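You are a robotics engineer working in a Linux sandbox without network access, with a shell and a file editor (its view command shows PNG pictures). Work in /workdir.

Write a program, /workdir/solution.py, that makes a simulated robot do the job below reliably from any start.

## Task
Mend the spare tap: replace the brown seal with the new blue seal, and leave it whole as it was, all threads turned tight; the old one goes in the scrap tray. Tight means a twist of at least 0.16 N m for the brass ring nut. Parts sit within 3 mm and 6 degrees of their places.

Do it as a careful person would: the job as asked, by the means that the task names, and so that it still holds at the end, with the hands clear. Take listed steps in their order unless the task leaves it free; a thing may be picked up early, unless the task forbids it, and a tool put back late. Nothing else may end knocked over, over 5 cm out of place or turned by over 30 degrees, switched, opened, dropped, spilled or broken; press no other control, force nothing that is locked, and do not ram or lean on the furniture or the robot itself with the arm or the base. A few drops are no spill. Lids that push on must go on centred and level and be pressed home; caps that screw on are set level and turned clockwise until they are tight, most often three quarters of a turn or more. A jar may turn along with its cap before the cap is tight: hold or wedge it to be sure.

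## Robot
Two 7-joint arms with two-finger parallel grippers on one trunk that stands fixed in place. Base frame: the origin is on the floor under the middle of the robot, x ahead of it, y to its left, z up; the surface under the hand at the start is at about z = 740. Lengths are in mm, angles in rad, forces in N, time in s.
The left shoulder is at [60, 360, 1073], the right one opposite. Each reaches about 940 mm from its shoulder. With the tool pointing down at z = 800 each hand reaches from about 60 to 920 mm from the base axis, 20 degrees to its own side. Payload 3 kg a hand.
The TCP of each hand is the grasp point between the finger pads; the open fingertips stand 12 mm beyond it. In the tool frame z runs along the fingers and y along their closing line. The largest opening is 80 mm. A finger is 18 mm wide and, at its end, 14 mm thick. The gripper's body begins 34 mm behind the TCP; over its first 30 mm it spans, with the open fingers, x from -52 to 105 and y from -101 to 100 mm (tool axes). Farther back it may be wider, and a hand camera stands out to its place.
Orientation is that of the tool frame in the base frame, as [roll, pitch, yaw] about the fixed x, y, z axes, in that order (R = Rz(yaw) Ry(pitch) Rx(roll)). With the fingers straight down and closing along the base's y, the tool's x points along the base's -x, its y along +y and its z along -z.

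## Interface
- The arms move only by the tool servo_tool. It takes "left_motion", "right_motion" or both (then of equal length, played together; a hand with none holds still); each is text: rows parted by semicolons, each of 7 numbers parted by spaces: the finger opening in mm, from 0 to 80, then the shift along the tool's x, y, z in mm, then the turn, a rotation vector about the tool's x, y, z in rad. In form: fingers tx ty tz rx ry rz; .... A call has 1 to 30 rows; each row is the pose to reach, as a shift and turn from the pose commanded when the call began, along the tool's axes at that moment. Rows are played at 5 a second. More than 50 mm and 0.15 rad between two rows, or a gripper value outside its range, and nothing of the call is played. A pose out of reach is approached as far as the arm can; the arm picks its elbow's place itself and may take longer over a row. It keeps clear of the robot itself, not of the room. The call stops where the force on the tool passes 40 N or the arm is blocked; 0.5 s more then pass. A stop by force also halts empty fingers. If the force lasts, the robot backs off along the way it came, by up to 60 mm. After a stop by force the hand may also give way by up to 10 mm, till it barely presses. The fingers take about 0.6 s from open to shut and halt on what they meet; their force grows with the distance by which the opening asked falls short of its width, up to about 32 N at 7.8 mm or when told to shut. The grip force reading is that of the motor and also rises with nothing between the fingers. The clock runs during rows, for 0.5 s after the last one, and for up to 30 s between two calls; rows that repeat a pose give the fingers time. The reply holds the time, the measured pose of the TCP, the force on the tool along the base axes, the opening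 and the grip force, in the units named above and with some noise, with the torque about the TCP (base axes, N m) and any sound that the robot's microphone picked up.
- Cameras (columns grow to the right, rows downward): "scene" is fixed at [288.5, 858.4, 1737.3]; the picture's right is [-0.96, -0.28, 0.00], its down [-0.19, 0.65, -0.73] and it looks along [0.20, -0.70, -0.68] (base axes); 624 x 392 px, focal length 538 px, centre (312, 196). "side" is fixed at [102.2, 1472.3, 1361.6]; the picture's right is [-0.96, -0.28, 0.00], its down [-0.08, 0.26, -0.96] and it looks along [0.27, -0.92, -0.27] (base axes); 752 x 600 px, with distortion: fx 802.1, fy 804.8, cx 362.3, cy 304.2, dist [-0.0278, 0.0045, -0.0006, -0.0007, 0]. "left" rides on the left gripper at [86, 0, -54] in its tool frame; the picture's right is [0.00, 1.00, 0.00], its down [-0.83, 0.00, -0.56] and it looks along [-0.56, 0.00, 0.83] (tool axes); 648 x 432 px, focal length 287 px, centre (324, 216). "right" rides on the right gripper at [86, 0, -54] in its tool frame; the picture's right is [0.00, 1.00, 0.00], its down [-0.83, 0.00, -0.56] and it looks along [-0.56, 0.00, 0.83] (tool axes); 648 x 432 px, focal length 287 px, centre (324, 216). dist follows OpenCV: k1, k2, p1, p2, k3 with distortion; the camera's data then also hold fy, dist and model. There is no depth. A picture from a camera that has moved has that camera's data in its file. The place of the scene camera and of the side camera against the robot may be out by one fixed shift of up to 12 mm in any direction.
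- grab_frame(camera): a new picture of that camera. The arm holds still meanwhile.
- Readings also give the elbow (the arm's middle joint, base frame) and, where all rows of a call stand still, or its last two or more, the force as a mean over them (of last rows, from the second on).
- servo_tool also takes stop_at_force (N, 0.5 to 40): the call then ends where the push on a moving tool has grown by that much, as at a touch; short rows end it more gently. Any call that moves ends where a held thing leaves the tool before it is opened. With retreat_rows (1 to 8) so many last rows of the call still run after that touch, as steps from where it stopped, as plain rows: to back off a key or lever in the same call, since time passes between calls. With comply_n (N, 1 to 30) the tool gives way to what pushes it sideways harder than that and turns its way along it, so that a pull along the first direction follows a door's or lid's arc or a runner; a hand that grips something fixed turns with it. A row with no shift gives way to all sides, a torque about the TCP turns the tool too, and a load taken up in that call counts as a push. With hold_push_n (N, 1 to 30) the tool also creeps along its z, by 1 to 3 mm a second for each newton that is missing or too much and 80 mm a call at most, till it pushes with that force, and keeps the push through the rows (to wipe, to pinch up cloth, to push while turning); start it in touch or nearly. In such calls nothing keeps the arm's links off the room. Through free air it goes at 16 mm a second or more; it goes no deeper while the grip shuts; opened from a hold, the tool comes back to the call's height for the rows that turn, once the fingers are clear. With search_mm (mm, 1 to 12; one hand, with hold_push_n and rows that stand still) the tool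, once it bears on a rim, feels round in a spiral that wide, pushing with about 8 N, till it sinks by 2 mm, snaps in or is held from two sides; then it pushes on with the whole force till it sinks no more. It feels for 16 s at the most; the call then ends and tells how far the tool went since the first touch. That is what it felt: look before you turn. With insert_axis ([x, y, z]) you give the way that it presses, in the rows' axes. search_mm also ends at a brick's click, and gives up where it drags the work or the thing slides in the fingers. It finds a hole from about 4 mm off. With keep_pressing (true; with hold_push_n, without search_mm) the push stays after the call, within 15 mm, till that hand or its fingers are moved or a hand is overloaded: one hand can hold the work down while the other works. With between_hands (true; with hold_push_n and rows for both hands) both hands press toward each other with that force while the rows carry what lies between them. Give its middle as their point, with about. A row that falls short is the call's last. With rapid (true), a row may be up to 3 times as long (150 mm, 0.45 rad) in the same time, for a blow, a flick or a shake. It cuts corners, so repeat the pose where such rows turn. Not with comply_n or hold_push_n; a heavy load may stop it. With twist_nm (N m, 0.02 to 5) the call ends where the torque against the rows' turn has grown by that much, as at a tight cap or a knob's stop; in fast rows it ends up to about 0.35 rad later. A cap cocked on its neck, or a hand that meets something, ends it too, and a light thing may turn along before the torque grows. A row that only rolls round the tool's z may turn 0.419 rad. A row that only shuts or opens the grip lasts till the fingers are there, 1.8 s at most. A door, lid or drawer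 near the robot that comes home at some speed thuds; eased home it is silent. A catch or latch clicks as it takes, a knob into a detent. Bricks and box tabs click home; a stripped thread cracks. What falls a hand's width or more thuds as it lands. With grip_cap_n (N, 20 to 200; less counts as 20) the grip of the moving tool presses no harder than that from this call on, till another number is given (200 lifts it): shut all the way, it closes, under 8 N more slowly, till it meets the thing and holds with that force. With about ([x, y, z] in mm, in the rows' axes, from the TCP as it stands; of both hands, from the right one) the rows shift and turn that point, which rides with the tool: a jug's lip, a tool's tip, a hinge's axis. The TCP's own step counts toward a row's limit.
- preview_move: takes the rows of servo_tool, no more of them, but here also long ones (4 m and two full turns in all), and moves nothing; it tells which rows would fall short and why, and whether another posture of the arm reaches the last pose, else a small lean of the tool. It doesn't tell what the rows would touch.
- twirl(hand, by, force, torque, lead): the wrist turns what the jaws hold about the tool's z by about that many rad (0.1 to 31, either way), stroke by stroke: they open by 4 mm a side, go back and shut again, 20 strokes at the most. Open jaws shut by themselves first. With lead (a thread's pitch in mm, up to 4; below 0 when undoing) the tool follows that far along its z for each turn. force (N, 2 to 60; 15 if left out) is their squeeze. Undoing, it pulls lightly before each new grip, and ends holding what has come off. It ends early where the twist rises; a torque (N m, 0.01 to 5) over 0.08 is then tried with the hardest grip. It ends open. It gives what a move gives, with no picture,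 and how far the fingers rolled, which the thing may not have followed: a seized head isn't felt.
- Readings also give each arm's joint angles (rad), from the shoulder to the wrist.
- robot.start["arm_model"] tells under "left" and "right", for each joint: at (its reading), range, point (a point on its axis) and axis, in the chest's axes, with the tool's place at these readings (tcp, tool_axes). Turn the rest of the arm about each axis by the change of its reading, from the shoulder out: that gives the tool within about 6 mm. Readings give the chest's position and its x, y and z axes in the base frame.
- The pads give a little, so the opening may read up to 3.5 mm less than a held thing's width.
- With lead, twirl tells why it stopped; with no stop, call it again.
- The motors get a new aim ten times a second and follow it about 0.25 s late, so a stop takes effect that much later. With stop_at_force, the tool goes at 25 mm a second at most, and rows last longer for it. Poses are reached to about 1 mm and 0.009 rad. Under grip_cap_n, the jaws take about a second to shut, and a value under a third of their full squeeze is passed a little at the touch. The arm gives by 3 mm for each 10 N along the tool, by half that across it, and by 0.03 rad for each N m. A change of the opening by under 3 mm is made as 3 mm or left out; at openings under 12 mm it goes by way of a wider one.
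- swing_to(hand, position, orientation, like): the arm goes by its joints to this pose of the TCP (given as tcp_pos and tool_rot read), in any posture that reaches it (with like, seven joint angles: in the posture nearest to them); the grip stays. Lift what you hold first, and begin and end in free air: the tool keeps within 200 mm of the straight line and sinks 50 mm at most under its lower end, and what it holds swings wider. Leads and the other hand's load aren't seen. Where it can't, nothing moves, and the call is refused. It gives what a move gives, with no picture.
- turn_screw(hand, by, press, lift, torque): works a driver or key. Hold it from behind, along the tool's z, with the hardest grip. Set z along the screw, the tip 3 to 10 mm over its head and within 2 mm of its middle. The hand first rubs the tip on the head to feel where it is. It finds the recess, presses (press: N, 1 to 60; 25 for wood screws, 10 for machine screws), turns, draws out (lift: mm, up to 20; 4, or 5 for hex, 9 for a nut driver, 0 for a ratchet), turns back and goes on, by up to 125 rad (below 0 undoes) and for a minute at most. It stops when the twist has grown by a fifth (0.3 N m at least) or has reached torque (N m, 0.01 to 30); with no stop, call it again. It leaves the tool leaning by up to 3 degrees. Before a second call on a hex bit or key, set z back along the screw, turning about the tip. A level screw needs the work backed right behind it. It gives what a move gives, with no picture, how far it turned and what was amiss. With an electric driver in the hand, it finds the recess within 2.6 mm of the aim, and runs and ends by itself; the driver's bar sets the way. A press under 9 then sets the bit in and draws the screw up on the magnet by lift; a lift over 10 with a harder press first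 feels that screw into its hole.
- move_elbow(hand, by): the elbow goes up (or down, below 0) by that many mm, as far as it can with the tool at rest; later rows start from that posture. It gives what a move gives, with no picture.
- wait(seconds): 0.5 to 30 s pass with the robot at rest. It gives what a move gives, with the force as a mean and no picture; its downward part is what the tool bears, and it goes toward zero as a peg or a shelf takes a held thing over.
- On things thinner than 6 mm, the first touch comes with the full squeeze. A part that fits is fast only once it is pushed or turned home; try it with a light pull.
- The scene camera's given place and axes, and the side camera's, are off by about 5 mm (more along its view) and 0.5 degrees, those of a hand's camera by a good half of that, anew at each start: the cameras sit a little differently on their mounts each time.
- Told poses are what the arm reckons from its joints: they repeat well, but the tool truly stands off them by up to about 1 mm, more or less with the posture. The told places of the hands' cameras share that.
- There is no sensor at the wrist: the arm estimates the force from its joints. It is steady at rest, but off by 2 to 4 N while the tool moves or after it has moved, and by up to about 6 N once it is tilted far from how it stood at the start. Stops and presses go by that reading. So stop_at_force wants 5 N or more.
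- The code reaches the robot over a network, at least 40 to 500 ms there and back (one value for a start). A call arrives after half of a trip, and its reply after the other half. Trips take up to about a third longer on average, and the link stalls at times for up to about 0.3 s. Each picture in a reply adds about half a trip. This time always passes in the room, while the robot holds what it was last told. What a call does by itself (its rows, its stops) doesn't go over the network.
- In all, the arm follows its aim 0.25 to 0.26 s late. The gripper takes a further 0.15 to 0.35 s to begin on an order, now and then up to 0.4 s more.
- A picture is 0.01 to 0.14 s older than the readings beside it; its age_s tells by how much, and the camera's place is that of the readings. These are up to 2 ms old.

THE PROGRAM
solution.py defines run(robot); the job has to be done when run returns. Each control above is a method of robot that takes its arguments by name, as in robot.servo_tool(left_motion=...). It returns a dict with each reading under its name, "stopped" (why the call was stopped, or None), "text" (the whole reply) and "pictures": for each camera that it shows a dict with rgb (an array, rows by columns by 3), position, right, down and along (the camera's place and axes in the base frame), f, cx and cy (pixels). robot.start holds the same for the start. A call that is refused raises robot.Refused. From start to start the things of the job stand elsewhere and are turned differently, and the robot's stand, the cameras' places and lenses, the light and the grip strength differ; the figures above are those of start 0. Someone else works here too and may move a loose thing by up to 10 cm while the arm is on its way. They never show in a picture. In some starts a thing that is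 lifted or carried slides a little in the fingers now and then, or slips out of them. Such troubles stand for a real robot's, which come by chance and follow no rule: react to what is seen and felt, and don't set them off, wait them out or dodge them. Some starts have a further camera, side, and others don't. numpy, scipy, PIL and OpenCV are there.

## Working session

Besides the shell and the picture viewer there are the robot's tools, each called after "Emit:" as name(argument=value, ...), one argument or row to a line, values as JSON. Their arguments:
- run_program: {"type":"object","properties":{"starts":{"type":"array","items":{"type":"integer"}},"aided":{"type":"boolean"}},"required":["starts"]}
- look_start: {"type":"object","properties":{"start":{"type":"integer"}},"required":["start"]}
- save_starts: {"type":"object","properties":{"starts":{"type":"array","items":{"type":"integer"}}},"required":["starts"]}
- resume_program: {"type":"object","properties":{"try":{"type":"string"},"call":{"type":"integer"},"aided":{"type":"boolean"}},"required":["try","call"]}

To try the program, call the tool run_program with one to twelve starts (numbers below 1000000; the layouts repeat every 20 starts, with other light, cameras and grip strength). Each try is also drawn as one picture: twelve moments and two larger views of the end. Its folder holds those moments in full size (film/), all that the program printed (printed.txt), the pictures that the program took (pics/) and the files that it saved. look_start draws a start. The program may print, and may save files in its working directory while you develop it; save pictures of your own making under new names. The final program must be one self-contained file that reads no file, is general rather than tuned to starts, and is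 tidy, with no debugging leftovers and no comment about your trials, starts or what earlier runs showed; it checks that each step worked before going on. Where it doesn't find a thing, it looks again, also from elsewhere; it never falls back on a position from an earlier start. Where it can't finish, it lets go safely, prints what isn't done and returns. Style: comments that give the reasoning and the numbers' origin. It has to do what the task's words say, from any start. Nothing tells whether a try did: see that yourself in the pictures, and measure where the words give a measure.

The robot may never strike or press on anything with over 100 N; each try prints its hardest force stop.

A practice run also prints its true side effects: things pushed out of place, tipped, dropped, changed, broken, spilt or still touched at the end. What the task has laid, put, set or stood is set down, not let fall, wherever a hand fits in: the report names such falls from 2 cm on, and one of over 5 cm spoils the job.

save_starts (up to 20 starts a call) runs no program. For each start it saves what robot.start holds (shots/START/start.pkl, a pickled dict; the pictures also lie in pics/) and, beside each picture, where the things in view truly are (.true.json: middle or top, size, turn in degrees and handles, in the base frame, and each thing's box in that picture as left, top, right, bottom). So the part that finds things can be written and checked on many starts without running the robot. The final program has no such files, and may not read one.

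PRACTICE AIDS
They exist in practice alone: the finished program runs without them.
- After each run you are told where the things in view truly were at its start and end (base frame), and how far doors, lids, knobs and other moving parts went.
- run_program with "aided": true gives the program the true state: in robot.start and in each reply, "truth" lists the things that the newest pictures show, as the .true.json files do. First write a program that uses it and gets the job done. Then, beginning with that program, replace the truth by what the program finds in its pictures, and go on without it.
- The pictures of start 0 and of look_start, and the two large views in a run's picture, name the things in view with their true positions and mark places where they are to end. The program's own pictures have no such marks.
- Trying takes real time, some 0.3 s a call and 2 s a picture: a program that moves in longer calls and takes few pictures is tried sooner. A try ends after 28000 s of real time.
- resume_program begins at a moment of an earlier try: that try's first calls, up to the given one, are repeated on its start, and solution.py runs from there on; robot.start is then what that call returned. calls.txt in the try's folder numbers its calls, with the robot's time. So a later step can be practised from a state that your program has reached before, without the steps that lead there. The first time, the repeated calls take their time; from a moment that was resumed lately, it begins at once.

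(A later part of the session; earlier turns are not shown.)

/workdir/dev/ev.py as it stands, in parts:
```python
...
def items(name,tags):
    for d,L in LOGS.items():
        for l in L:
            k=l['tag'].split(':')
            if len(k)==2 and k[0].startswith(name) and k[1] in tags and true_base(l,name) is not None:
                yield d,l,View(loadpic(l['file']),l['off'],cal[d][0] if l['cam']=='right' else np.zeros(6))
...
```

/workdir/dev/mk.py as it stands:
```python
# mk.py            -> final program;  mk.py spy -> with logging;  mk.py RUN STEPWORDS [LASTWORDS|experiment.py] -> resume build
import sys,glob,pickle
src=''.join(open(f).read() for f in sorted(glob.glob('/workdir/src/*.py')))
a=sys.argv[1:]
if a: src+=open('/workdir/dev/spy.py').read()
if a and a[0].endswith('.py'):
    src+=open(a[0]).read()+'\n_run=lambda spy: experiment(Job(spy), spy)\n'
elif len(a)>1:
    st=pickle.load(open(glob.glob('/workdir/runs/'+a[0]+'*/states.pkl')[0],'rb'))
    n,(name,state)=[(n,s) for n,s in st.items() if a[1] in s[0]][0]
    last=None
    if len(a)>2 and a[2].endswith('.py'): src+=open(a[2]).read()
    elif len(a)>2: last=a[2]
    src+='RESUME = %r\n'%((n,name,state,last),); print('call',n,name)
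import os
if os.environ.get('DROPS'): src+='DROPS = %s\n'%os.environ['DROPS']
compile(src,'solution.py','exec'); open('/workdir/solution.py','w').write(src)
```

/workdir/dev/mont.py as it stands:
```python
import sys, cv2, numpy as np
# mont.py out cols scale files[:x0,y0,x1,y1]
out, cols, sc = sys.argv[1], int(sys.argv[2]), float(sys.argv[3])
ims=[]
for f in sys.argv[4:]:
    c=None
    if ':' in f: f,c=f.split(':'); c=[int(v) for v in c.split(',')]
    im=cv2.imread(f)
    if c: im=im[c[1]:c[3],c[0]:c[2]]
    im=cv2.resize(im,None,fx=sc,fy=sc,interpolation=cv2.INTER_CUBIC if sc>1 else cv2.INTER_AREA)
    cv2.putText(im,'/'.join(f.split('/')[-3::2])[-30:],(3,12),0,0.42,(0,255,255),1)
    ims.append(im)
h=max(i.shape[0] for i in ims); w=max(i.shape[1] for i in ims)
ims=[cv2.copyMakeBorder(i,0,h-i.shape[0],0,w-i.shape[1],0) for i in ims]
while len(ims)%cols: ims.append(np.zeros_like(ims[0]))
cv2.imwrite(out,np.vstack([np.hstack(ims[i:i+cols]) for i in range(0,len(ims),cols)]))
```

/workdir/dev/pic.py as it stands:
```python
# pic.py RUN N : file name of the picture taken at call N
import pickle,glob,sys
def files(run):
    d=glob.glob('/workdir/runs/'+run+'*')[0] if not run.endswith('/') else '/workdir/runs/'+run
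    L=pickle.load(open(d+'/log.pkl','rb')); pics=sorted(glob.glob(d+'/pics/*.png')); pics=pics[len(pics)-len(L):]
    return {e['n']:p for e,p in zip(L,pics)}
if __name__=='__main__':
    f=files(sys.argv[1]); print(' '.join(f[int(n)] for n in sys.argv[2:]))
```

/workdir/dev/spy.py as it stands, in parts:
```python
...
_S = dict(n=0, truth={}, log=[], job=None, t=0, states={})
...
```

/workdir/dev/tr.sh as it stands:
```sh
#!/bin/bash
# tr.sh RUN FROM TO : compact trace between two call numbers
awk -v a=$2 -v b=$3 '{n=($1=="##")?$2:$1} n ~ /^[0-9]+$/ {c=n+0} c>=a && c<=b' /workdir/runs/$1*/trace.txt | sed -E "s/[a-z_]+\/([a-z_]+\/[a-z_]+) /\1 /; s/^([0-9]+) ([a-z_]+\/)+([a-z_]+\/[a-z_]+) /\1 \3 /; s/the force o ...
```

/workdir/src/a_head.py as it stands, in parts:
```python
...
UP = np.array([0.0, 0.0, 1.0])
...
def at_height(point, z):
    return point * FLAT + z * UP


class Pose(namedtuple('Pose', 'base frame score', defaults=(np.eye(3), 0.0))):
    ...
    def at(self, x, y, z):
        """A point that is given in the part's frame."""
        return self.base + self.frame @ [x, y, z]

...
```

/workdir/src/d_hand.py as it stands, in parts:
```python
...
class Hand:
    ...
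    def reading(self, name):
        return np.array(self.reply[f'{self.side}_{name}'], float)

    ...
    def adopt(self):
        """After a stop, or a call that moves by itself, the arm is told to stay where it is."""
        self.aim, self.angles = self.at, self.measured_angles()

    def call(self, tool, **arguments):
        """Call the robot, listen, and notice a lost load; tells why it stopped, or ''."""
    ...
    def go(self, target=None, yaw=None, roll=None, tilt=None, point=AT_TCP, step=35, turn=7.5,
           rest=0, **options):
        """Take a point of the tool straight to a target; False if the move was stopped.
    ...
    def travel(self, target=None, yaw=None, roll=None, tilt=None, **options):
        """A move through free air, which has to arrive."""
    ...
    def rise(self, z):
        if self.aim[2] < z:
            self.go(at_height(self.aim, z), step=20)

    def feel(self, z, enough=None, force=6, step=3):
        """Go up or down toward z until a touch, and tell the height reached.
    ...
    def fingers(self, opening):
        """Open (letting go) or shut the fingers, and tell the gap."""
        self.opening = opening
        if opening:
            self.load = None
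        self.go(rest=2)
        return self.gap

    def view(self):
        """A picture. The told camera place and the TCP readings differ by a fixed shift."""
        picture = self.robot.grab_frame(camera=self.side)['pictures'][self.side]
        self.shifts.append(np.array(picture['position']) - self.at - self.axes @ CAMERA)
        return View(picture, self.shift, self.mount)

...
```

Emit:
run_program(
  starts=[0,1,2,3],
  aided=true,
)

```text
start 0: the program ran to its end; ended at 952 s after 397 calls; force stops 0; side effects: none; picture: runs/062_start0/film.png
truly, at the start (base frame, mm): foot gasket middle [685.0, 0.0, 777.0], turned -90.0 degrees; foot flange middle [685.0, 0.0, 785.0], turned -90.0 degrees; blue seal middle [459.0, 18.0, 756.0], turned -104.0 degrees; swivel spout middle [621.0, 45.0, 839.0], turned 145.0 degrees; slip ring middle [685.0, 1.0, 840.0], turned -90.0 degrees; dome cover middle [685.0, 0.0, 856.0], turned -90.0 degrees; chrome handle middle [685.0, -37.0, 887.0], turned -90.0 degrees; brown seal middle [685.0, 0.0, 795.0], turned -90.0 degrees; scrap top [680.0, 161.0, 744.0], turned 17.0 degrees; ring rest middle [476.0, 86.0, 746.0], turned -104.0 degrees; scrap tray middle [680.0, 161.0, 751.0], turned 17.0 degrees; blue knob middle [575.0, 490.0, 753.0], turned -90.0 degrees; swan neck spout middle [675.0, 480.0, 810.0], turned -90.0 degrees; clear housing middle [565.0, 580.0, 804.0], turned -90.0 degrees
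truly, at the end (base frame, mm): foot gasket middle [685.0, 0.0, 777.0], turned -90.0 degrees; foot flange middle [686.0, 0.0, 785.0], turned -89.0 degrees; blue seal middle [685.0, 0.0, 795.0], turned 124.0 degrees; swivel spout middle [621.0, 45.0, 839.0], turned 145.0 degrees; slip ring middle [685.0, 0.0, 839.0], turned -103.0 degrees; dome cover middle [685.0, 0.0, 856.0], turned -90.0 degrees; chrome handle middle [686.0, -37.0, 887.0], turned -89.0 degrees; brown seal middle [678.0, 163.0, 748.0], turned -86.0 degrees; scrap top [680.0, 161.0, 744.0], turned 17.0 degrees; ring rest middle [476.0, 86.0, 746.0], turned -104.0 degrees; scrap tray middle [680.0, 161.0, 751.0], turned 17.0 degrees; clear housing middle [565.0, 580.0, 804.0], turned -90.0 degrees; blue knob middle [575.0, 490.0, 753.0], turned -90.0 degrees; leaflet middle [929.0, 0.0, 873.0], turned -90.0 degrees; swan neck spout middle [675.0, 480.0, 810.0], turned -90.0 degrees; clear housing middle [665.0, 580.0, 804.0], turned -90.0 degrees
  DROP @95 ring nut take_off/park/travel [-142. -160.  945.]
Trying to take off the ring nut: the ring nut slipped out of the fingers.
  @103 ring nut at [-140. -159.  740.] err [0.4 0.2 0.5] lean 0/0 head 0/-98 score 0.75
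  @182 blue seal at [-227.   19.  752.] err [0.  1.1 0. ] lean 0/0 head -0/-104 score 0.81
  DROP @196 blue seal thread_on/carry/travel [  0.   1. 883.]
Trying to put on the blue seal: the blue seal slipped out of the fingers.
  @203 blue seal at [  0.   2. 851.] err [0.2 1.1 1.5] lean 10/21 head -0/136 score 0.65
Trying to put on the blue seal: the fingers closed to 41, which is not the blue seal.
  @215 blue seal at [  0.   1. 851.] err [0.3 0.4 1.9] lean 20/23 head 152/139 score 0.75
  @235 blue seal at [-318. -263.  744.] err [0.5 0.6 4. ] lean 0/0 head 0/-173 score 0.85
Trying to put on the blue seal: the blue seal is no longer where it was.
  @246 blue seal at [-318. -263.  744.] err [0.5 0.8 4. ] lean 0/0 head 0/-173 score 0.85
  DROP @254 blue seal fetch/pick_up/rise [-320. -265.  946.]
Trying to put on the blue seal: the blue seal slipped out of the fingers.
  @262 blue seal at [-319. -264.  740.] err [1.3 0.3 0. ] lean 0/0 head -0/-173 score 0.87
  DROP @299 spout fetch/lift_spout/rise [  22. -201.  945.]
Trying to put on the spout: the spout slipped out of the fingers.
  @307 spout at [  78. -181.  756.] err [ 4.1 -3.1  3.1] lean 3/4 head -160/-163 score 0.61
The tap is mended.
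t=952 calls=397

start 1: the program ran to its end; ended at 1025 s after 403 calls; force stops 0; side effects: none; picture: runs/062_start1/film.png
truly, at the start (base frame, mm): foot gasket middle [685.0, -50.0, 777.0], turned -90.0 degrees; foot flange middle [685.0, -50.0, 785.0], turned -90.0 degrees; blue seal middle [501.0, 71.0, 756.0], turned -64.0 degrees; swivel spout middle [621.0, -5.0, 839.0], turned 145.0 degrees; slip ring middle [685.0, -50.0, 840.0], turned -90.0 degrees; dome cover middle [685.0, -50.0, 856.0], turned -90.0 degrees; chrome handle middle [685.0, -87.0, 887.0], turned -90.0 degrees; brown seal middle [685.0, -50.0, 795.0], turned -90.0 degrees; scrap top [755.0, 160.0, 744.0], turned -90.0 degrees; ring rest middle [470.0, 134.0, 746.0], turned -64.0 degrees; scrap tray middle [755.0, 160.0, 751.0], turned -90.0 degrees; swan neck spout middle [675.0, 429.0, 810.0], turned -90.0 degrees; blue knob middle [575.0, 440.0, 753.0], turned -90.0 degrees; clear housing middle [565.0, 530.0, 804.0], turned -90.0 degrees
truly, at the end (base frame, mm): foot gasket middle [685.0, -50.0, 777.0], turned -90.0 degrees; foot flange middle [685.0, -50.0, 785.0], turned -90.0 degrees; blue seal middle [579.0, -5.0, 744.0], turned 116.0 degrees; swivel spout middle [690.0, -257.0, 791.0], turned -160.0 degrees; slip ring middle [535.0, -145.0, 744.0], turned -4.0 degrees; valve cartridge middle [685.0, -50.0, 853.0], turned -91.0 degrees; brass ring nut middle [536.0, -222.0, 748.0], turned -60.0 degrees; dome cover middle [536.0, -295.0, 752.0], turned -145.0 degrees; chrome handle middle [535.0, -408.0, 758.0], turned -91.0 degrees; brown seal middle [755.0, 159.0, 748.0], turned -89.0 degrees; scrap top [755.0, 160.0, 744.0], turned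 -90.0 degrees; leaflet middle [929.0, -35.0, 873.0], turned -90.0 degrees; scrap tray middle [755.0, 160.0, 751.0], turned -90.0 degrees; clear housing middle [565.0, 530.0, 804.0], turned -90.0 degrees; blue knob middle [575.0, 440.0, 753.0], turned -90.0 degrees; ring rest middle [470.0, 134.0, 746.0], turned -64.0 degrees
  DROP @97 ring nut lay/carry/travel [-150. -170.  912.]
Trying to take off the ring nut: the ring nut slipped out of the fingers.
  @106 ring nut at [-152. -168.  740.] err [ 0.1 -0.1  0.5] lean 0/0 head 0/-106 score 0.75
  DROP @126 slip ring fetch/draw_off/rise [  1.  -0. 944.]
Trying to take off the slip ring: the slip ring slipped out of the fingers.
  @133 slip ring at [  5.   4. 851.] err [-0.2  1.4  1.4] lean 38/37 head 97/-76 score 0.58
  DROP @140 slip ring fetch/draw_off/rise [  8.   4. 926.]
Trying to take off the slip ring: the slip ring slipped out of the fingers.
  @147 slip ring at [  4.   6. 851.] err [-0.4  0.1  1.3] lean 37/38 head 149/-60 score 0.64
  @168 slip ring at [-323. -257.  740.] err [-0.6 -0.2  0. ] lean 0/0 head 0/-4 score 0.81
  @233 blue seal at [-184.  122.  752.] err [0.3 0.4 0. ] lean 0/0 head -0/-64 score 0.84
  DROP @243 blue seal put_on_new_seal/travel [ -8.   5. 944.]
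Trying to put on the blue seal: the blue seal slipped out of the fingers.
  @250 blue seal at [ -8.   3. 849.] err [ 1.2  0.5 -1.6] lean 32/32 head -118/129 score 0.70
  DROP @256 blue seal fetch/draw_off/rise [-10.   4. 945.]
Trying to put on the blue seal: the blue seal slipped out of the fingers.
  @262 blue seal at [-12.   3. 850.] err [ 1.1 -0.4 -1.2] lean 3/24 head 0/140 score 0.55
Trying to put on the blue seal: the blue seal slipped out of the fingers.
  @283 blue seal at [-103.   34.  744.] err [-0.2 -0.5  4. ] lean 0/0 head 0/118 score 0.86
Trying to put on the blue seal: the blue seal slipped out of the fingers.
  @309 blue seal at [-107.   45.  744.] err [ 0.4 -0.1  4. ] lean 0/0 head -0/116 score 0.87
Trying to put on the blue seal: the blue seal slipped out of the fingers.
  @335 blue seal at [-106.   45.  744.] err [0.9 0.2 4. ] lean 0/0 head 0/116 score 0.87
Trying to put on the blue seal: the blue seal slipped out of the fingers.
  @362 blue seal at [-106.   47.  744.] err [ 0.5 -0.6  4. ] lean 0/0 head 0/116 score 0.85
Trying to put on the blue seal: the blue seal slipped out of the fingers.
  @388 blue seal at [-106.   52.  740.] err [0.3 0.8 0. ] lean 0/0 head 0/117 score 0.85
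Trying to put on the blue seal: the blue seal slipped out of the fingers.
Not done: put on the blue seal; put on the spout; put on the slip ring; put on the ring nut; put on the dome; put on the handle; swing the spout back.
t=1025 calls=403

start 2: the program ran to its end; ended at 841 s after 138 calls; force stops 4, the hardest at 62 N; side effects: none; picture: runs/062_start2/film.png
truly, at the start (base frame, mm): foot gasket middle [685.0, -200.0, 777.0], turned -90.0 degrees; foot flange middle [685.0, -200.0, 785.0], turned -90.0 degrees; blue seal middle [602.0, -139.0, 756.0], turned -109.0 degrees; swivel spout middle [621.0, -155.0, 839.0], turned 145.0 degrees; slip ring middle [685.0, -200.0, 840.0], turned -90.0 degrees; dome cover middle [685.0, -200.0, 856.0], turned -90.0 degrees; chrome handle middle [685.0, -237.0, 887.0], turned -90.0 degrees; brown seal middle [685.0, -200.0, 795.0], turned -90.0 degrees; scrap top [755.0, 10.0, 744.0], turned -90.0 degrees; blue knob middle [575.0, 290.0, 753.0], turned -90.0 degrees; swan neck spout middle [675.0, 279.0, 810.0], turned -90.0 degrees; clear housing middle [565.0, 380.0, 804.0], turned -90.0 degrees; ring rest middle [625.0, -73.0, 746.0], turned -109.0 degrees; clear housing middle [665.0, 380.0, 804.0], turned -90.0 degrees; scrap tray middle [755.0, 10.0, 751.0], turned -90.0 degrees; clear housing middle [765.0, 380.0, 804.0], turned -90.0 degrees
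truly, at the end (base frame, mm): foot gasket middle [685.0, -200.0, 777.0], turned -90.0 degrees; foot flange middle [685.0, -200.0, 785.0], turned -90.0 degrees; blue seal middle [602.0, -139.0, 756.0], turned -109.0 degrees; swivel spout middle [620.0, -157.0, 839.0], turned 146.0 degrees; slip ring middle [685.0, -200.0, 839.0], turned -90.0 degrees; valve cartridge middle [685.0, -200.0, 853.0], turned -90.0 degrees; dome cover middle [685.0, -200.0, 856.0], turned -90.0 degrees; chrome handle middle [417.0, -573.0, 758.0], turned -36.0 degrees; brown seal middle [685.0, -200.0, 795.0], turned -91.0 degrees; scrap top [755.0, 10.0, 744.0], turned -90.0 degrees; ring rest middle [625.0, -73.0, 746.0], turned -109.0 degrees; clear housing middle [565.0, 380.0, 804.0], turned -90.0 degrees; scrap tray middle [755.0, 10.0, 751.0], turned -90.0 degrees; clear housing middle [665.0, 380.0, 804.0], turned -90.0 degrees; blue knob middle [575.0, 290.0, 753.0], turned -90.0 degrees; swan neck spout middle [675.0, 279.0, 810.0], turned -90.0 degrees
  DROP @33 handle take_off/park/travel [ -95. -203.  945.]
Trying to take off the handle: the handle slipped out of the fingers.
  @56 handle at [-39. -80. 759.] err [215.7 321.5  27.4] lean 111/0 head 135/-36 score 0.40
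Trying to take off the handle: the fingers met something on their way to the handle.
  @68 handle at [ -5.  43. 774.] err [251.3 436.3 -18. ] lean 126/0 head 86/-36 score 0.44
Trying to take off the handle: the right hand met something on its way.
  @83 handle at [-41. 158. 768.] err [219.2 511.8 -26.5] lean 119/0 head -71/-36 score 0.58
Trying to take off the handle: the fingers closed to 0, which is not the handle.
  @96 handle at [-87.  60. 784.] err [174.8 434.7  67. ] lean 62/0 head -144/-36 score 0.58
Trying to take off the handle: the right hand met something on its way.
  @113 handle at [-120.  116.  789.] err [134.  460.    3.4] lean 126/0 head -89/-36 score 0.44
Trying to take off the handle: the right hand met something on its way.
  @123 handle at [-53.  67. 749.] err [213.1 397.5 -13. ] lean 113/0 head -67/-36 score 0.47
Trying to take off the handle: the right hand met something on its way.
  @133 handle at [-159.  104.  782.] err [134.3 446.2  11.9] lean 50/0 head -64/-36 score 0.41
Trying to take off the handle: the fingers met something on their way to the handle.
Not done: take off the handle; take off the dome; take off the ring nut; take off the slip ring; take off the spout; put the brown seal in the scrap tray; put on the blue seal; put on the spout; put on the slip ring; put on the ring nut; put on the dome; put on the handle; swing the spout back.
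t=841 calls=138

start 3: the program ran to its end; ended at 416 s after 114 calls; force stops 1, the hardest at 44 N; side effects: none; picture: runs/062_start3/film.png
truly, at the start (base frame, mm): foot gasket middle [685.0, 0.0, 777.0], turned -90.0 degrees; foot flange middle [685.0, 0.0, 785.0], turned -90.0 degrees; blue seal middle [459.0, 88.0, 756.0], turned -97.0 degrees; swivel spout middle [621.0, 45.0, 839.0], turned 145.0 degrees; slip ring middle [685.0, 0.0, 840.0], turned -90.0 degrees; dome cover middle [685.0, 0.0, 856.0], turned -90.0 degrees; chrome handle middle [685.0, -37.0, 887.0], turned -90.0 degrees; brown seal middle [685.0, 0.0, 795.0], turned -90.0 degrees; scrap top [755.0, 210.0, 744.0], turned -90.0 degrees; ring rest middle [468.0, 158.0, 746.0], turned -97.0 degrees; blue knob middle [575.0, 490.0, 753.0], turned -90.0 degrees; clear housing middle [565.0, 580.0, 804.0], turned -90.0 degrees; swan neck spout middle [675.0, 479.0, 810.0], turned -90.0 degrees; clear housing middle [665.0, 580.0, 804.0], turned -90.0 degrees; scrap tray middle [755.0, 210.0, 751.0], turned -90.0 degrees
truly, at the end (base frame, mm): foot gasket middle [685.0, 0.0, 777.0], turned -90.0 degrees; foot flange middle [685.0, 0.0, 785.0], turned -90.0 degrees; blue seal middle [459.0, 88.0, 756.0], turned -97.0 degrees; swivel spout middle [620.0, 45.0, 839.0], turned 145.0 degrees; slip ring middle [685.0, 0.0, 840.0], turned -90.0 degrees; valve cartridge middle [685.0, 0.0, 853.0], turned -88.0 degrees; dome cover middle [685.0, 0.0, 856.0], turned -90.0 degrees; chrome handle middle [575.0, -215.0, 750.0], turned 13.0 degrees; brown seal middle [685.0, 0.0, 795.0], turned -90.0 degrees; scrap top [755.0, 210.0, 744.0], turned -90.0 degrees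; leaflet middle [924.0, -56.0, 873.0], turned -92.0 degrees; scrap tray middle [755.0, 210.0, 751.0], turned -90.0 degrees; clear housing middle [565.0, 580.0, 804.0], turned -90.0 degrees; ring rest middle [468.0, 158.0, 746.0], turned -97.0 degrees; blue knob middle [575.0, 490.0, 753.0], turned -90.0 degrees; swan neck spout middle [675.0, 479.0, 810.0], turned -90.0 degrees
  DROP @33 handle take_off/park/travel [-14. -29. 945.]
Trying to take off the handle: the handle slipped out of the fingers.
  @39 handle at [ 12. -16. 890.] err [ 86.1 211.2 154.3] lean 132/23 head 155/13 score 0.48
Trying to take off the handle: the fingers closed to 0, which is not the handle.
  @50 handle at [ -7. -18. 881.] err [115.3 233.9 147.3] lean 50/23 head 94/13 score 0.45
Trying to take off the handle: the fingers closed to 8, which is not the handle.
  @61 handle at [ 11.  -9. 896.] err [115.7 242.4 127.5] lean 131/23 head 79/13 score 0.48
Trying to take off the handle: the fingers closed to 0, which is not the handle.
  @73 handle at [ 12. -15. 890.] err [ 86.1 212.7 153.9] lean 132/23 head 154/13 score 0.50
Trying to take off the handle: the fingers closed to 0, which is not the handle.
  @84 handle at [ -7. -17. 880.] err [115.4 233.8 147.1] lean 50/23 head 94/13 score 0.43
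Trying to take off the handle: the fingers closed to 8, which is not the handle.
  @95 handle at [ 11.  -8. 895.] err [115.9 243.8 126.5] lean 131/23 head 78/13 score 0.47
Trying to take off the handle: the fingers closed to 0, which is not the handle.
  @107 handle at [ 14. -16. 889.] err [ 86.  203.4 154.2] lean 132/23 head 171/13 score 0.49
Trying to take off the handle: the fingers closed to 0, which is not the handle.
Not done: take off the handle; take off the dome; take off the ring nut; take off the slip ring; take off the spout; put the brown seal in the scrap tray; put on the blue seal; put on the spout; put on the slip ring; put on the ring nut; put on the dome; put on the handle; swing the spout back.
t=416 calls=114
```

```bash
cd /workdir; dev/tr.sh 062_start1 388 403 170; python dev/mont.py /tmp/m.png 3 0.66 $(python dev/pic.py 062_start2 38 40 42 44 46 48 2>/dev/null || echo); dev/tr.sh 062_start2 30 60 120 | grep "PIC\|DROP"
```

```text
388 look_round/view PIC right
 @388 blue seal at [-106. 52. 740.] err [0.3 0.8 0. ] lean 0/0 head 0/117 score 0.85
389 hover/rise r t999 [-76.1 2.4 945.1] [120. 0.1 3.3] F [-1.1 0.4 -2. ] gap 69.9 E145,-107,1261 
390 hover/travel r t1003 [-105.4 51.6 945.1] [14.9 0. 0. ] F [-1.6 -0.9 -1.1] gap 69.9 E111,-70,1216 
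391 pick_up/travel r t1004 [-106. 52.2 804.1] [15.2 -0. 0.1] F [-2.4 1. -0.4] gap 69.9 E131,-52,1154 
392 pick_up/view PIC right
393 pick_up/travel r t1006 [-105.8 52.2 778.4] [15.2 -0. 0.1] F [-2.3 0.1 -1.7] gap 69.9 E135,-50,1141 
394 grasp/feel r t1008 [-105.9 51.9 754.3] [15.2 -0. -0. ] F [-1.5 0.6 -0.6] gap 69.9 E141,-48,1129 {f8} 
395 grasp/fingers r t1010 [-105.9 51.8 754.5] [15.1 -0. 0.1] F [-0.9 -0.6 -0.7] gap 36.5 E141,-49,1129 
396 pick_up/rise r t1012 [-106.2 51.9 945.3] [15.2 -0. -0. ] F [-2.3 1.5 -2.3] gap 35.7 E110,-71,1217 
397 put_on_new_seal/travel r t1016 [0.2 -0.7 944.9] [-90.2 -0.2 -0.1] F [-2.7 0.6 -1.4] gap 35.7 E208,-83,1162 
398 carry/travel r t1017 [0.7 -0. 901.4] [-89.9 -0.2 -0.1] F [-1.8 -0.8 -0.6] gap 35.7 E210,-79,1145 
399 lower/feel r t1019 [-0.1 0.3 881.6] [-89.9 -0.2 -0.1] F [-2.1 -0.6 1.6] gap 35.7 E210,-77,1136 {f6} 
400 put_on_new_seal/fingers r t1021 [-0.1 0.3 881.7] [-89.9 -0.2 -0.1] F [-2.1 -0.6 1.6] gap 7.8 E210,-77,1136 
401 fingers/fingers r t1022 [-0.1 0.3 881.7] [-89.9 -0.2 -0.1] F [-2. -0.6 1.6] gap 7.8 E210,-77,1136 
Trying to put on the blue seal: the blue seal slipped out of the fingers.
## 401 let go
402 let_go/fingers r t1024 [-0.1 0.3 881.7] [-89.9 -0.2 -0.1] F [-2. -0.6 1.6] gap 76.0 E210,-77,1136 
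403 let_go/rise r t1025 [-0.3 0.9 945.5] [-89.9 0. -0. ] F [-1. 0. -1.6] gap 76.0 E207,-82,1162 
Not done: put on the blue seal; put on the spout; put on the slip ring; put on the ring nut; put on the dome; put on the handle; swing the spout back.
t=1025 calls=403
 DROP @33 handle park/travel [-95. -203. 945.]
38 look_down/view PIC right
40 look_round/view PIC right
42 look_round/view PIC right
45 look_down/view PIC right
47 look_round/view PIC right
49 look_round/view PIC right
52 look_down/view PIC right
54 look_round/view PIC right
56 look_round/view PIC rightTraceback (most recent call last):
  File "/workdir/dev/mont.py", line 13, in <module>
    h=max(i.shape[0] for i in ims); w=max(i.shape[1] for i in ims)
ValueError: max() iterable argument is empty
```

```bash
cd /workdir; cat > dev/x4.py <<'E'

def experiment(job, robot):
    hand = job.right; hand.adopt()
    def T():
        hand.view(); t = [v for k, v in _S['truth'].items() if 'blue seal' in k][0]
        return np.array(t['centre'], float), t['tilt']
    print(hand.reading('elbow'), hand.reading('joint angles'))
    print(hand.call('move_elbow', hand='right', by=300), hand.reading('elbow'), hand.reading('joint angles'), hand.at - hand.aim)
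    hand.opening = 70
    hand.travel(np.array([579., 0, 900]), 15, 0, 0)
    c, _ = T()
    out = {}
    for rep in range(3):
      for hold in (14, 13, 11.5):
        for opening in (40, 36, 32):
            hand.travel(at_height(c, 770), 15); hand.feel(740 + hold, force=6); z = hand.at[2]
            hand.opening = opening; hand.go(rest=2); Fz = hand.reading('force')[2]
            hand.go(hand.aim + 30 * UP, step=20); c1, t1 = T(); off = hand.at[2] - c1[2] + 4
            out.setdefault((hold, opening), []).append('z%.1f F%.0f %s' % (z - 740, Fz, 'MISS' if c1[2] < 750 else '%.0f' % off))
            hand.adopt(); hand.go(at_height(hand.aim, 756), step=15); hand.fingers(70); hand.rise(800); c, _ = T()
    for k, v in out.items(): print(k, v)
E
python dev/mk.py 062_start1 "let go" dev/x4.py
```

```text
call 401 let go
```

Emit:
resume_program(
  try="062_start1",
  call=403,
  aided=true,
)

```text
start 1: the program ran to its end; ended at 1319 s after 252 calls; force stops 16, the hardest at 40 N; side effects: none; picture: runs/063_start1/film.png
truly, at the start (base frame, mm): foot gasket middle [685.0, -50.0, 777.0], turned -90.0 degrees; foot flange middle [685.0, -50.0, 785.0], turned -90.0 degrees; blue seal middle [501.0, 71.0, 756.0], turned -64.0 degrees; swivel spout middle [621.0, -5.0, 839.0], turned 145.0 degrees; slip ring middle [685.0, -50.0, 840.0], turned -90.0 degrees; dome cover middle [685.0, -50.0, 856.0], turned -90.0 degrees; chrome handle middle [685.0, -87.0, 887.0], turned -90.0 degrees; brown seal middle [685.0, -50.0, 795.0], turned -90.0 degrees; scrap top [755.0, 160.0, 744.0], turned -90.0 degrees; ring rest middle [470.0, 134.0, 746.0], turned -64.0 degrees; scrap tray middle [755.0, 160.0, 751.0], turned -90.0 degrees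; swan neck spout middle [675.0, 429.0, 810.0], turned -90.0 degrees; blue knob middle [575.0, 440.0, 753.0], turned -90.0 degrees; clear housing middle [565.0, 530.0, 804.0], turned -90.0 degrees
truly, at the end (base frame, mm): foot gasket middle [685.0, -50.0, 777.0], turned -90.0 degrees; foot flange middle [685.0, -50.0, 785.0], turned -90.0 degrees; blue seal middle [578.0, -6.0, 744.0], turned 116.0 degrees; swivel spout middle [690.0, -257.0, 791.0], turned -160.0 degrees; slip ring middle [535.0, -145.0, 744.0], turned -4.0 degrees; brass ring nut middle [536.0, -222.0, 748.0], turned -60.0 degrees; dome cover middle [536.0, -295.0, 752.0], turned -145.0 degrees; chrome handle middle [535.0, -408.0, 758.0], turned -91.0 degrees; brown seal middle [755.0, 159.0, 748.0], turned -89.0 degrees; scrap top [755.0, 160.0, 744.0], turned -90.0 degrees; ring rest middle [470.0, 134.0, 746.0], turned -64.0 degrees; scrap tray middle [755.0, 160.0, 751.0], turned -90.0 degrees; clear housing middle [565.0, 530.0, 804.0], turned -90.0 degrees; blue knob middle [575.0, 440.0, 753.0], turned -90.0 degrees; leaflet middle [929.0, -35.0, 873.0], turned -90.0 degrees; clear housing middle [665.0, 530.0, 804.0], turned -90.0 degrees
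[ 207.1  -82.  1161.9] [-1.8 -1.3  1.7  1.5  1.2  1.5  1.5]
 [ 258.  -213.  1286.9] [-2.4 -0.6  2.8  1.6  0.2  1.   1.9] [ 0.4 -0.8  0. ]
(14, 40) ['z13.7 F1 MISS', 'z14.0 F-1 MISS', 'z15.3 F-2 MISS']
(14, 36) ['z13.6 F2 21', 'z14.4 F2 MISS', 'z13.7 F2 18']
(14, 32) ['z13.9 F-0 15', 'z13.7 F1 14', 'z14.2 F-1 18']
(13, 40) ['z13.1 F3 MISS', 'z13.0 F6 MISS', 'z12.9 F1 34']
(13, 36) ['z12.6 F6 MISS', 'z13.2 F3 19', 'z13.0 F-2 MISS']
(13, 32) ['z12.4 F1 14', 'z12.8 F-0 15', 'z12.9 F3 14']
(11.5, 40) ['z12.2 F2 MISS', 'z12.3 F3 35', 'z12.1 F-1 MISS']
(11.5, 36) ['z12.2 F-0 MISS', 'z12.2 F1 MISS', 'z12.3 F-1 MISS']
(11.5, 32) ['z12.1 F2 16', 'z12.3 F4 14', 'z12.2 F3 13']
t=1319 calls=653
```

```bash
cd /workdir; grep -B1 "limit" runs/063_start1/trace.txt | cut -c1-150 | head -24; grep -l "limit" runs/05*/trace.txt runs/04[6]*/trace.txt; grep -h "limit" runs/050*/trace.txt runs/046*/trace.txt runs/056*/trace.txt| cut -c1-200
```

```text
436 experiment/T/view PIC right
437 experiment r t1071 [-105.    44.9  760.1] [15.1 -0.   0.1] F [-0.5  0.5  0.9] Tz 0.11 gap 41.2 E208,-111,1222  r2 the force on the tool passed its
--
445 experiment/T/view PIC right
446 experiment r t1082 [-104.9   43.3  760.3] [15.  -0.   0.1] F [-2.   1.  -2.4] Tz 0.12 gap 35.7 E208,-109,1221  r2 the force on the tool passed its
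--
459 experiment/travel r t1096 [-104.7   44.1  771.1] [15. -0.  0.] F [-1.6  0.9  0.5] Tz 0.05 gap 70.5 E204,-111,1226   
460 experiment/feel r t1098 [-105.4   44.3  752.4] [15.  -0.   0.1] F [-2.  -0.1 -1.5] Tz 0.07 gap 70.5 E209,-106,1215 {'stop_at_force': 6} r7 the for
--
464 experiment/T/view PIC right
465 experiment r t1104 [-105.2   44.2  760.2] [15.  -0.  -0.1] F [-1.9  1.4 -1.2] Tz 0.02 gap 41.2 E205,-107,1219  r2 the force on the tool passed its
--
470 experiment/feel r t1110 [-105.8   44.2  752.2] [15.   0.  -0.2] F [1.4 1.3 0.8] Tz 0.17 gap 70.2 E205,-103,1213 {'stop_at_force': 6}  
471 experiment r t1111 [-106.    44.6  752.4] [15. -0.  0.] F [-2.3  0.7 -0.5] Tz 0.08 gap 62.3 E205,-103,1213  r1 the force on the tool passed its li
--
492 experiment/T/view PIC right
493 experiment r t1136 [-105.1   44.7  760. ] [14.9 -0.   0.1] F [-2.2  0.7 -0.1] Tz 0.09 gap 38.9 E199,-100,1214  r2 the force on the tool passed its
--
519 experiment/T/view PIC right
520 experiment r t1168 [-104.4   43.1  760. ] [14.9 -0.   0. ] F [-1.7  1.3  1.1] Tz 0.07 gap 40.0 E198,-98,1212  r2 the force on the tool passed its 
--
537 experiment/T/view PIC right
538 experiment r t1188 [-105.4   45.2  760.2] [14.9 -0.   0. ] F [-2.3  2.6 -0.3] Tz 0.22 gap 31.9 E196,-97,1211  r2 the force on the tool passed its 
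--
runs/054_start22/trace.txt
runs/055_start22/trace.txt
runs/056_start22/trace.txt
runs/058_start22/trace.txt
runs/046_start16/trace.txt
runs/046_start18/trace.txt
201 scrap_old_seal/lift_old_seal/take/grasp/fingers l t402 [ -2.    8.9 848.3] [104.9  -0.   59.9] F [-3.6 -0.5  1.9] Tz 0.57 gap 38.5  r1 the force on the tool passed its limit at 40 N (the readings 
216 scrap_old_seal/fetch/pick_up/travel r t433 [ 35.8  -4.5 894.9] [90.  -0.1  0.1] F [ 0.1 -0.3  3.6] Tz -0.2 gap 69.5  r4 the force on the tool passed its limit at 40 N (the readings are fr 
223 scrap_old_seal/lift_old_seal/take/grasp/fingers l t447 [ -1.6   7.3 847.4] [105.    0.   59.8] F [-2.7  0.4  2.1] Tz 0.11 gap 38.5  r1 the force on the tool passed its limit at 40 N (the readings 
227 scrap_old_seal/lift_old_seal/take/grasp/fingers l t452 [ -1.1   5.4 807.1] [104.9   0.   59.7] F [-1.5  1.9  0.4] Tz -0.31 gap 39.8  r1 the force on the tool passed its limit at 40 N (the readings
157 scrap_old_seal/lift_old_seal/take/grasp/fingers l t331 [ -1.    4.2 806.5] [105.1  -0.   59.8] F [ 0.7 -1.7  2.4] Tz 0.39 gap 39.9  r3 the force on the tool passed its limit at 40 N (the readings 
199 put_on_new_seal/fetch/pick_up/grasp/fingers r t425 [-86.8  58.4 767.4] [-0.4 -0.1 -0.2] F [-1.  -0.4  3.6] Tz -0.07 gap 23.2 E325,-362,1263  r2 the force on the tool passed its limit at 40 N (the 
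```

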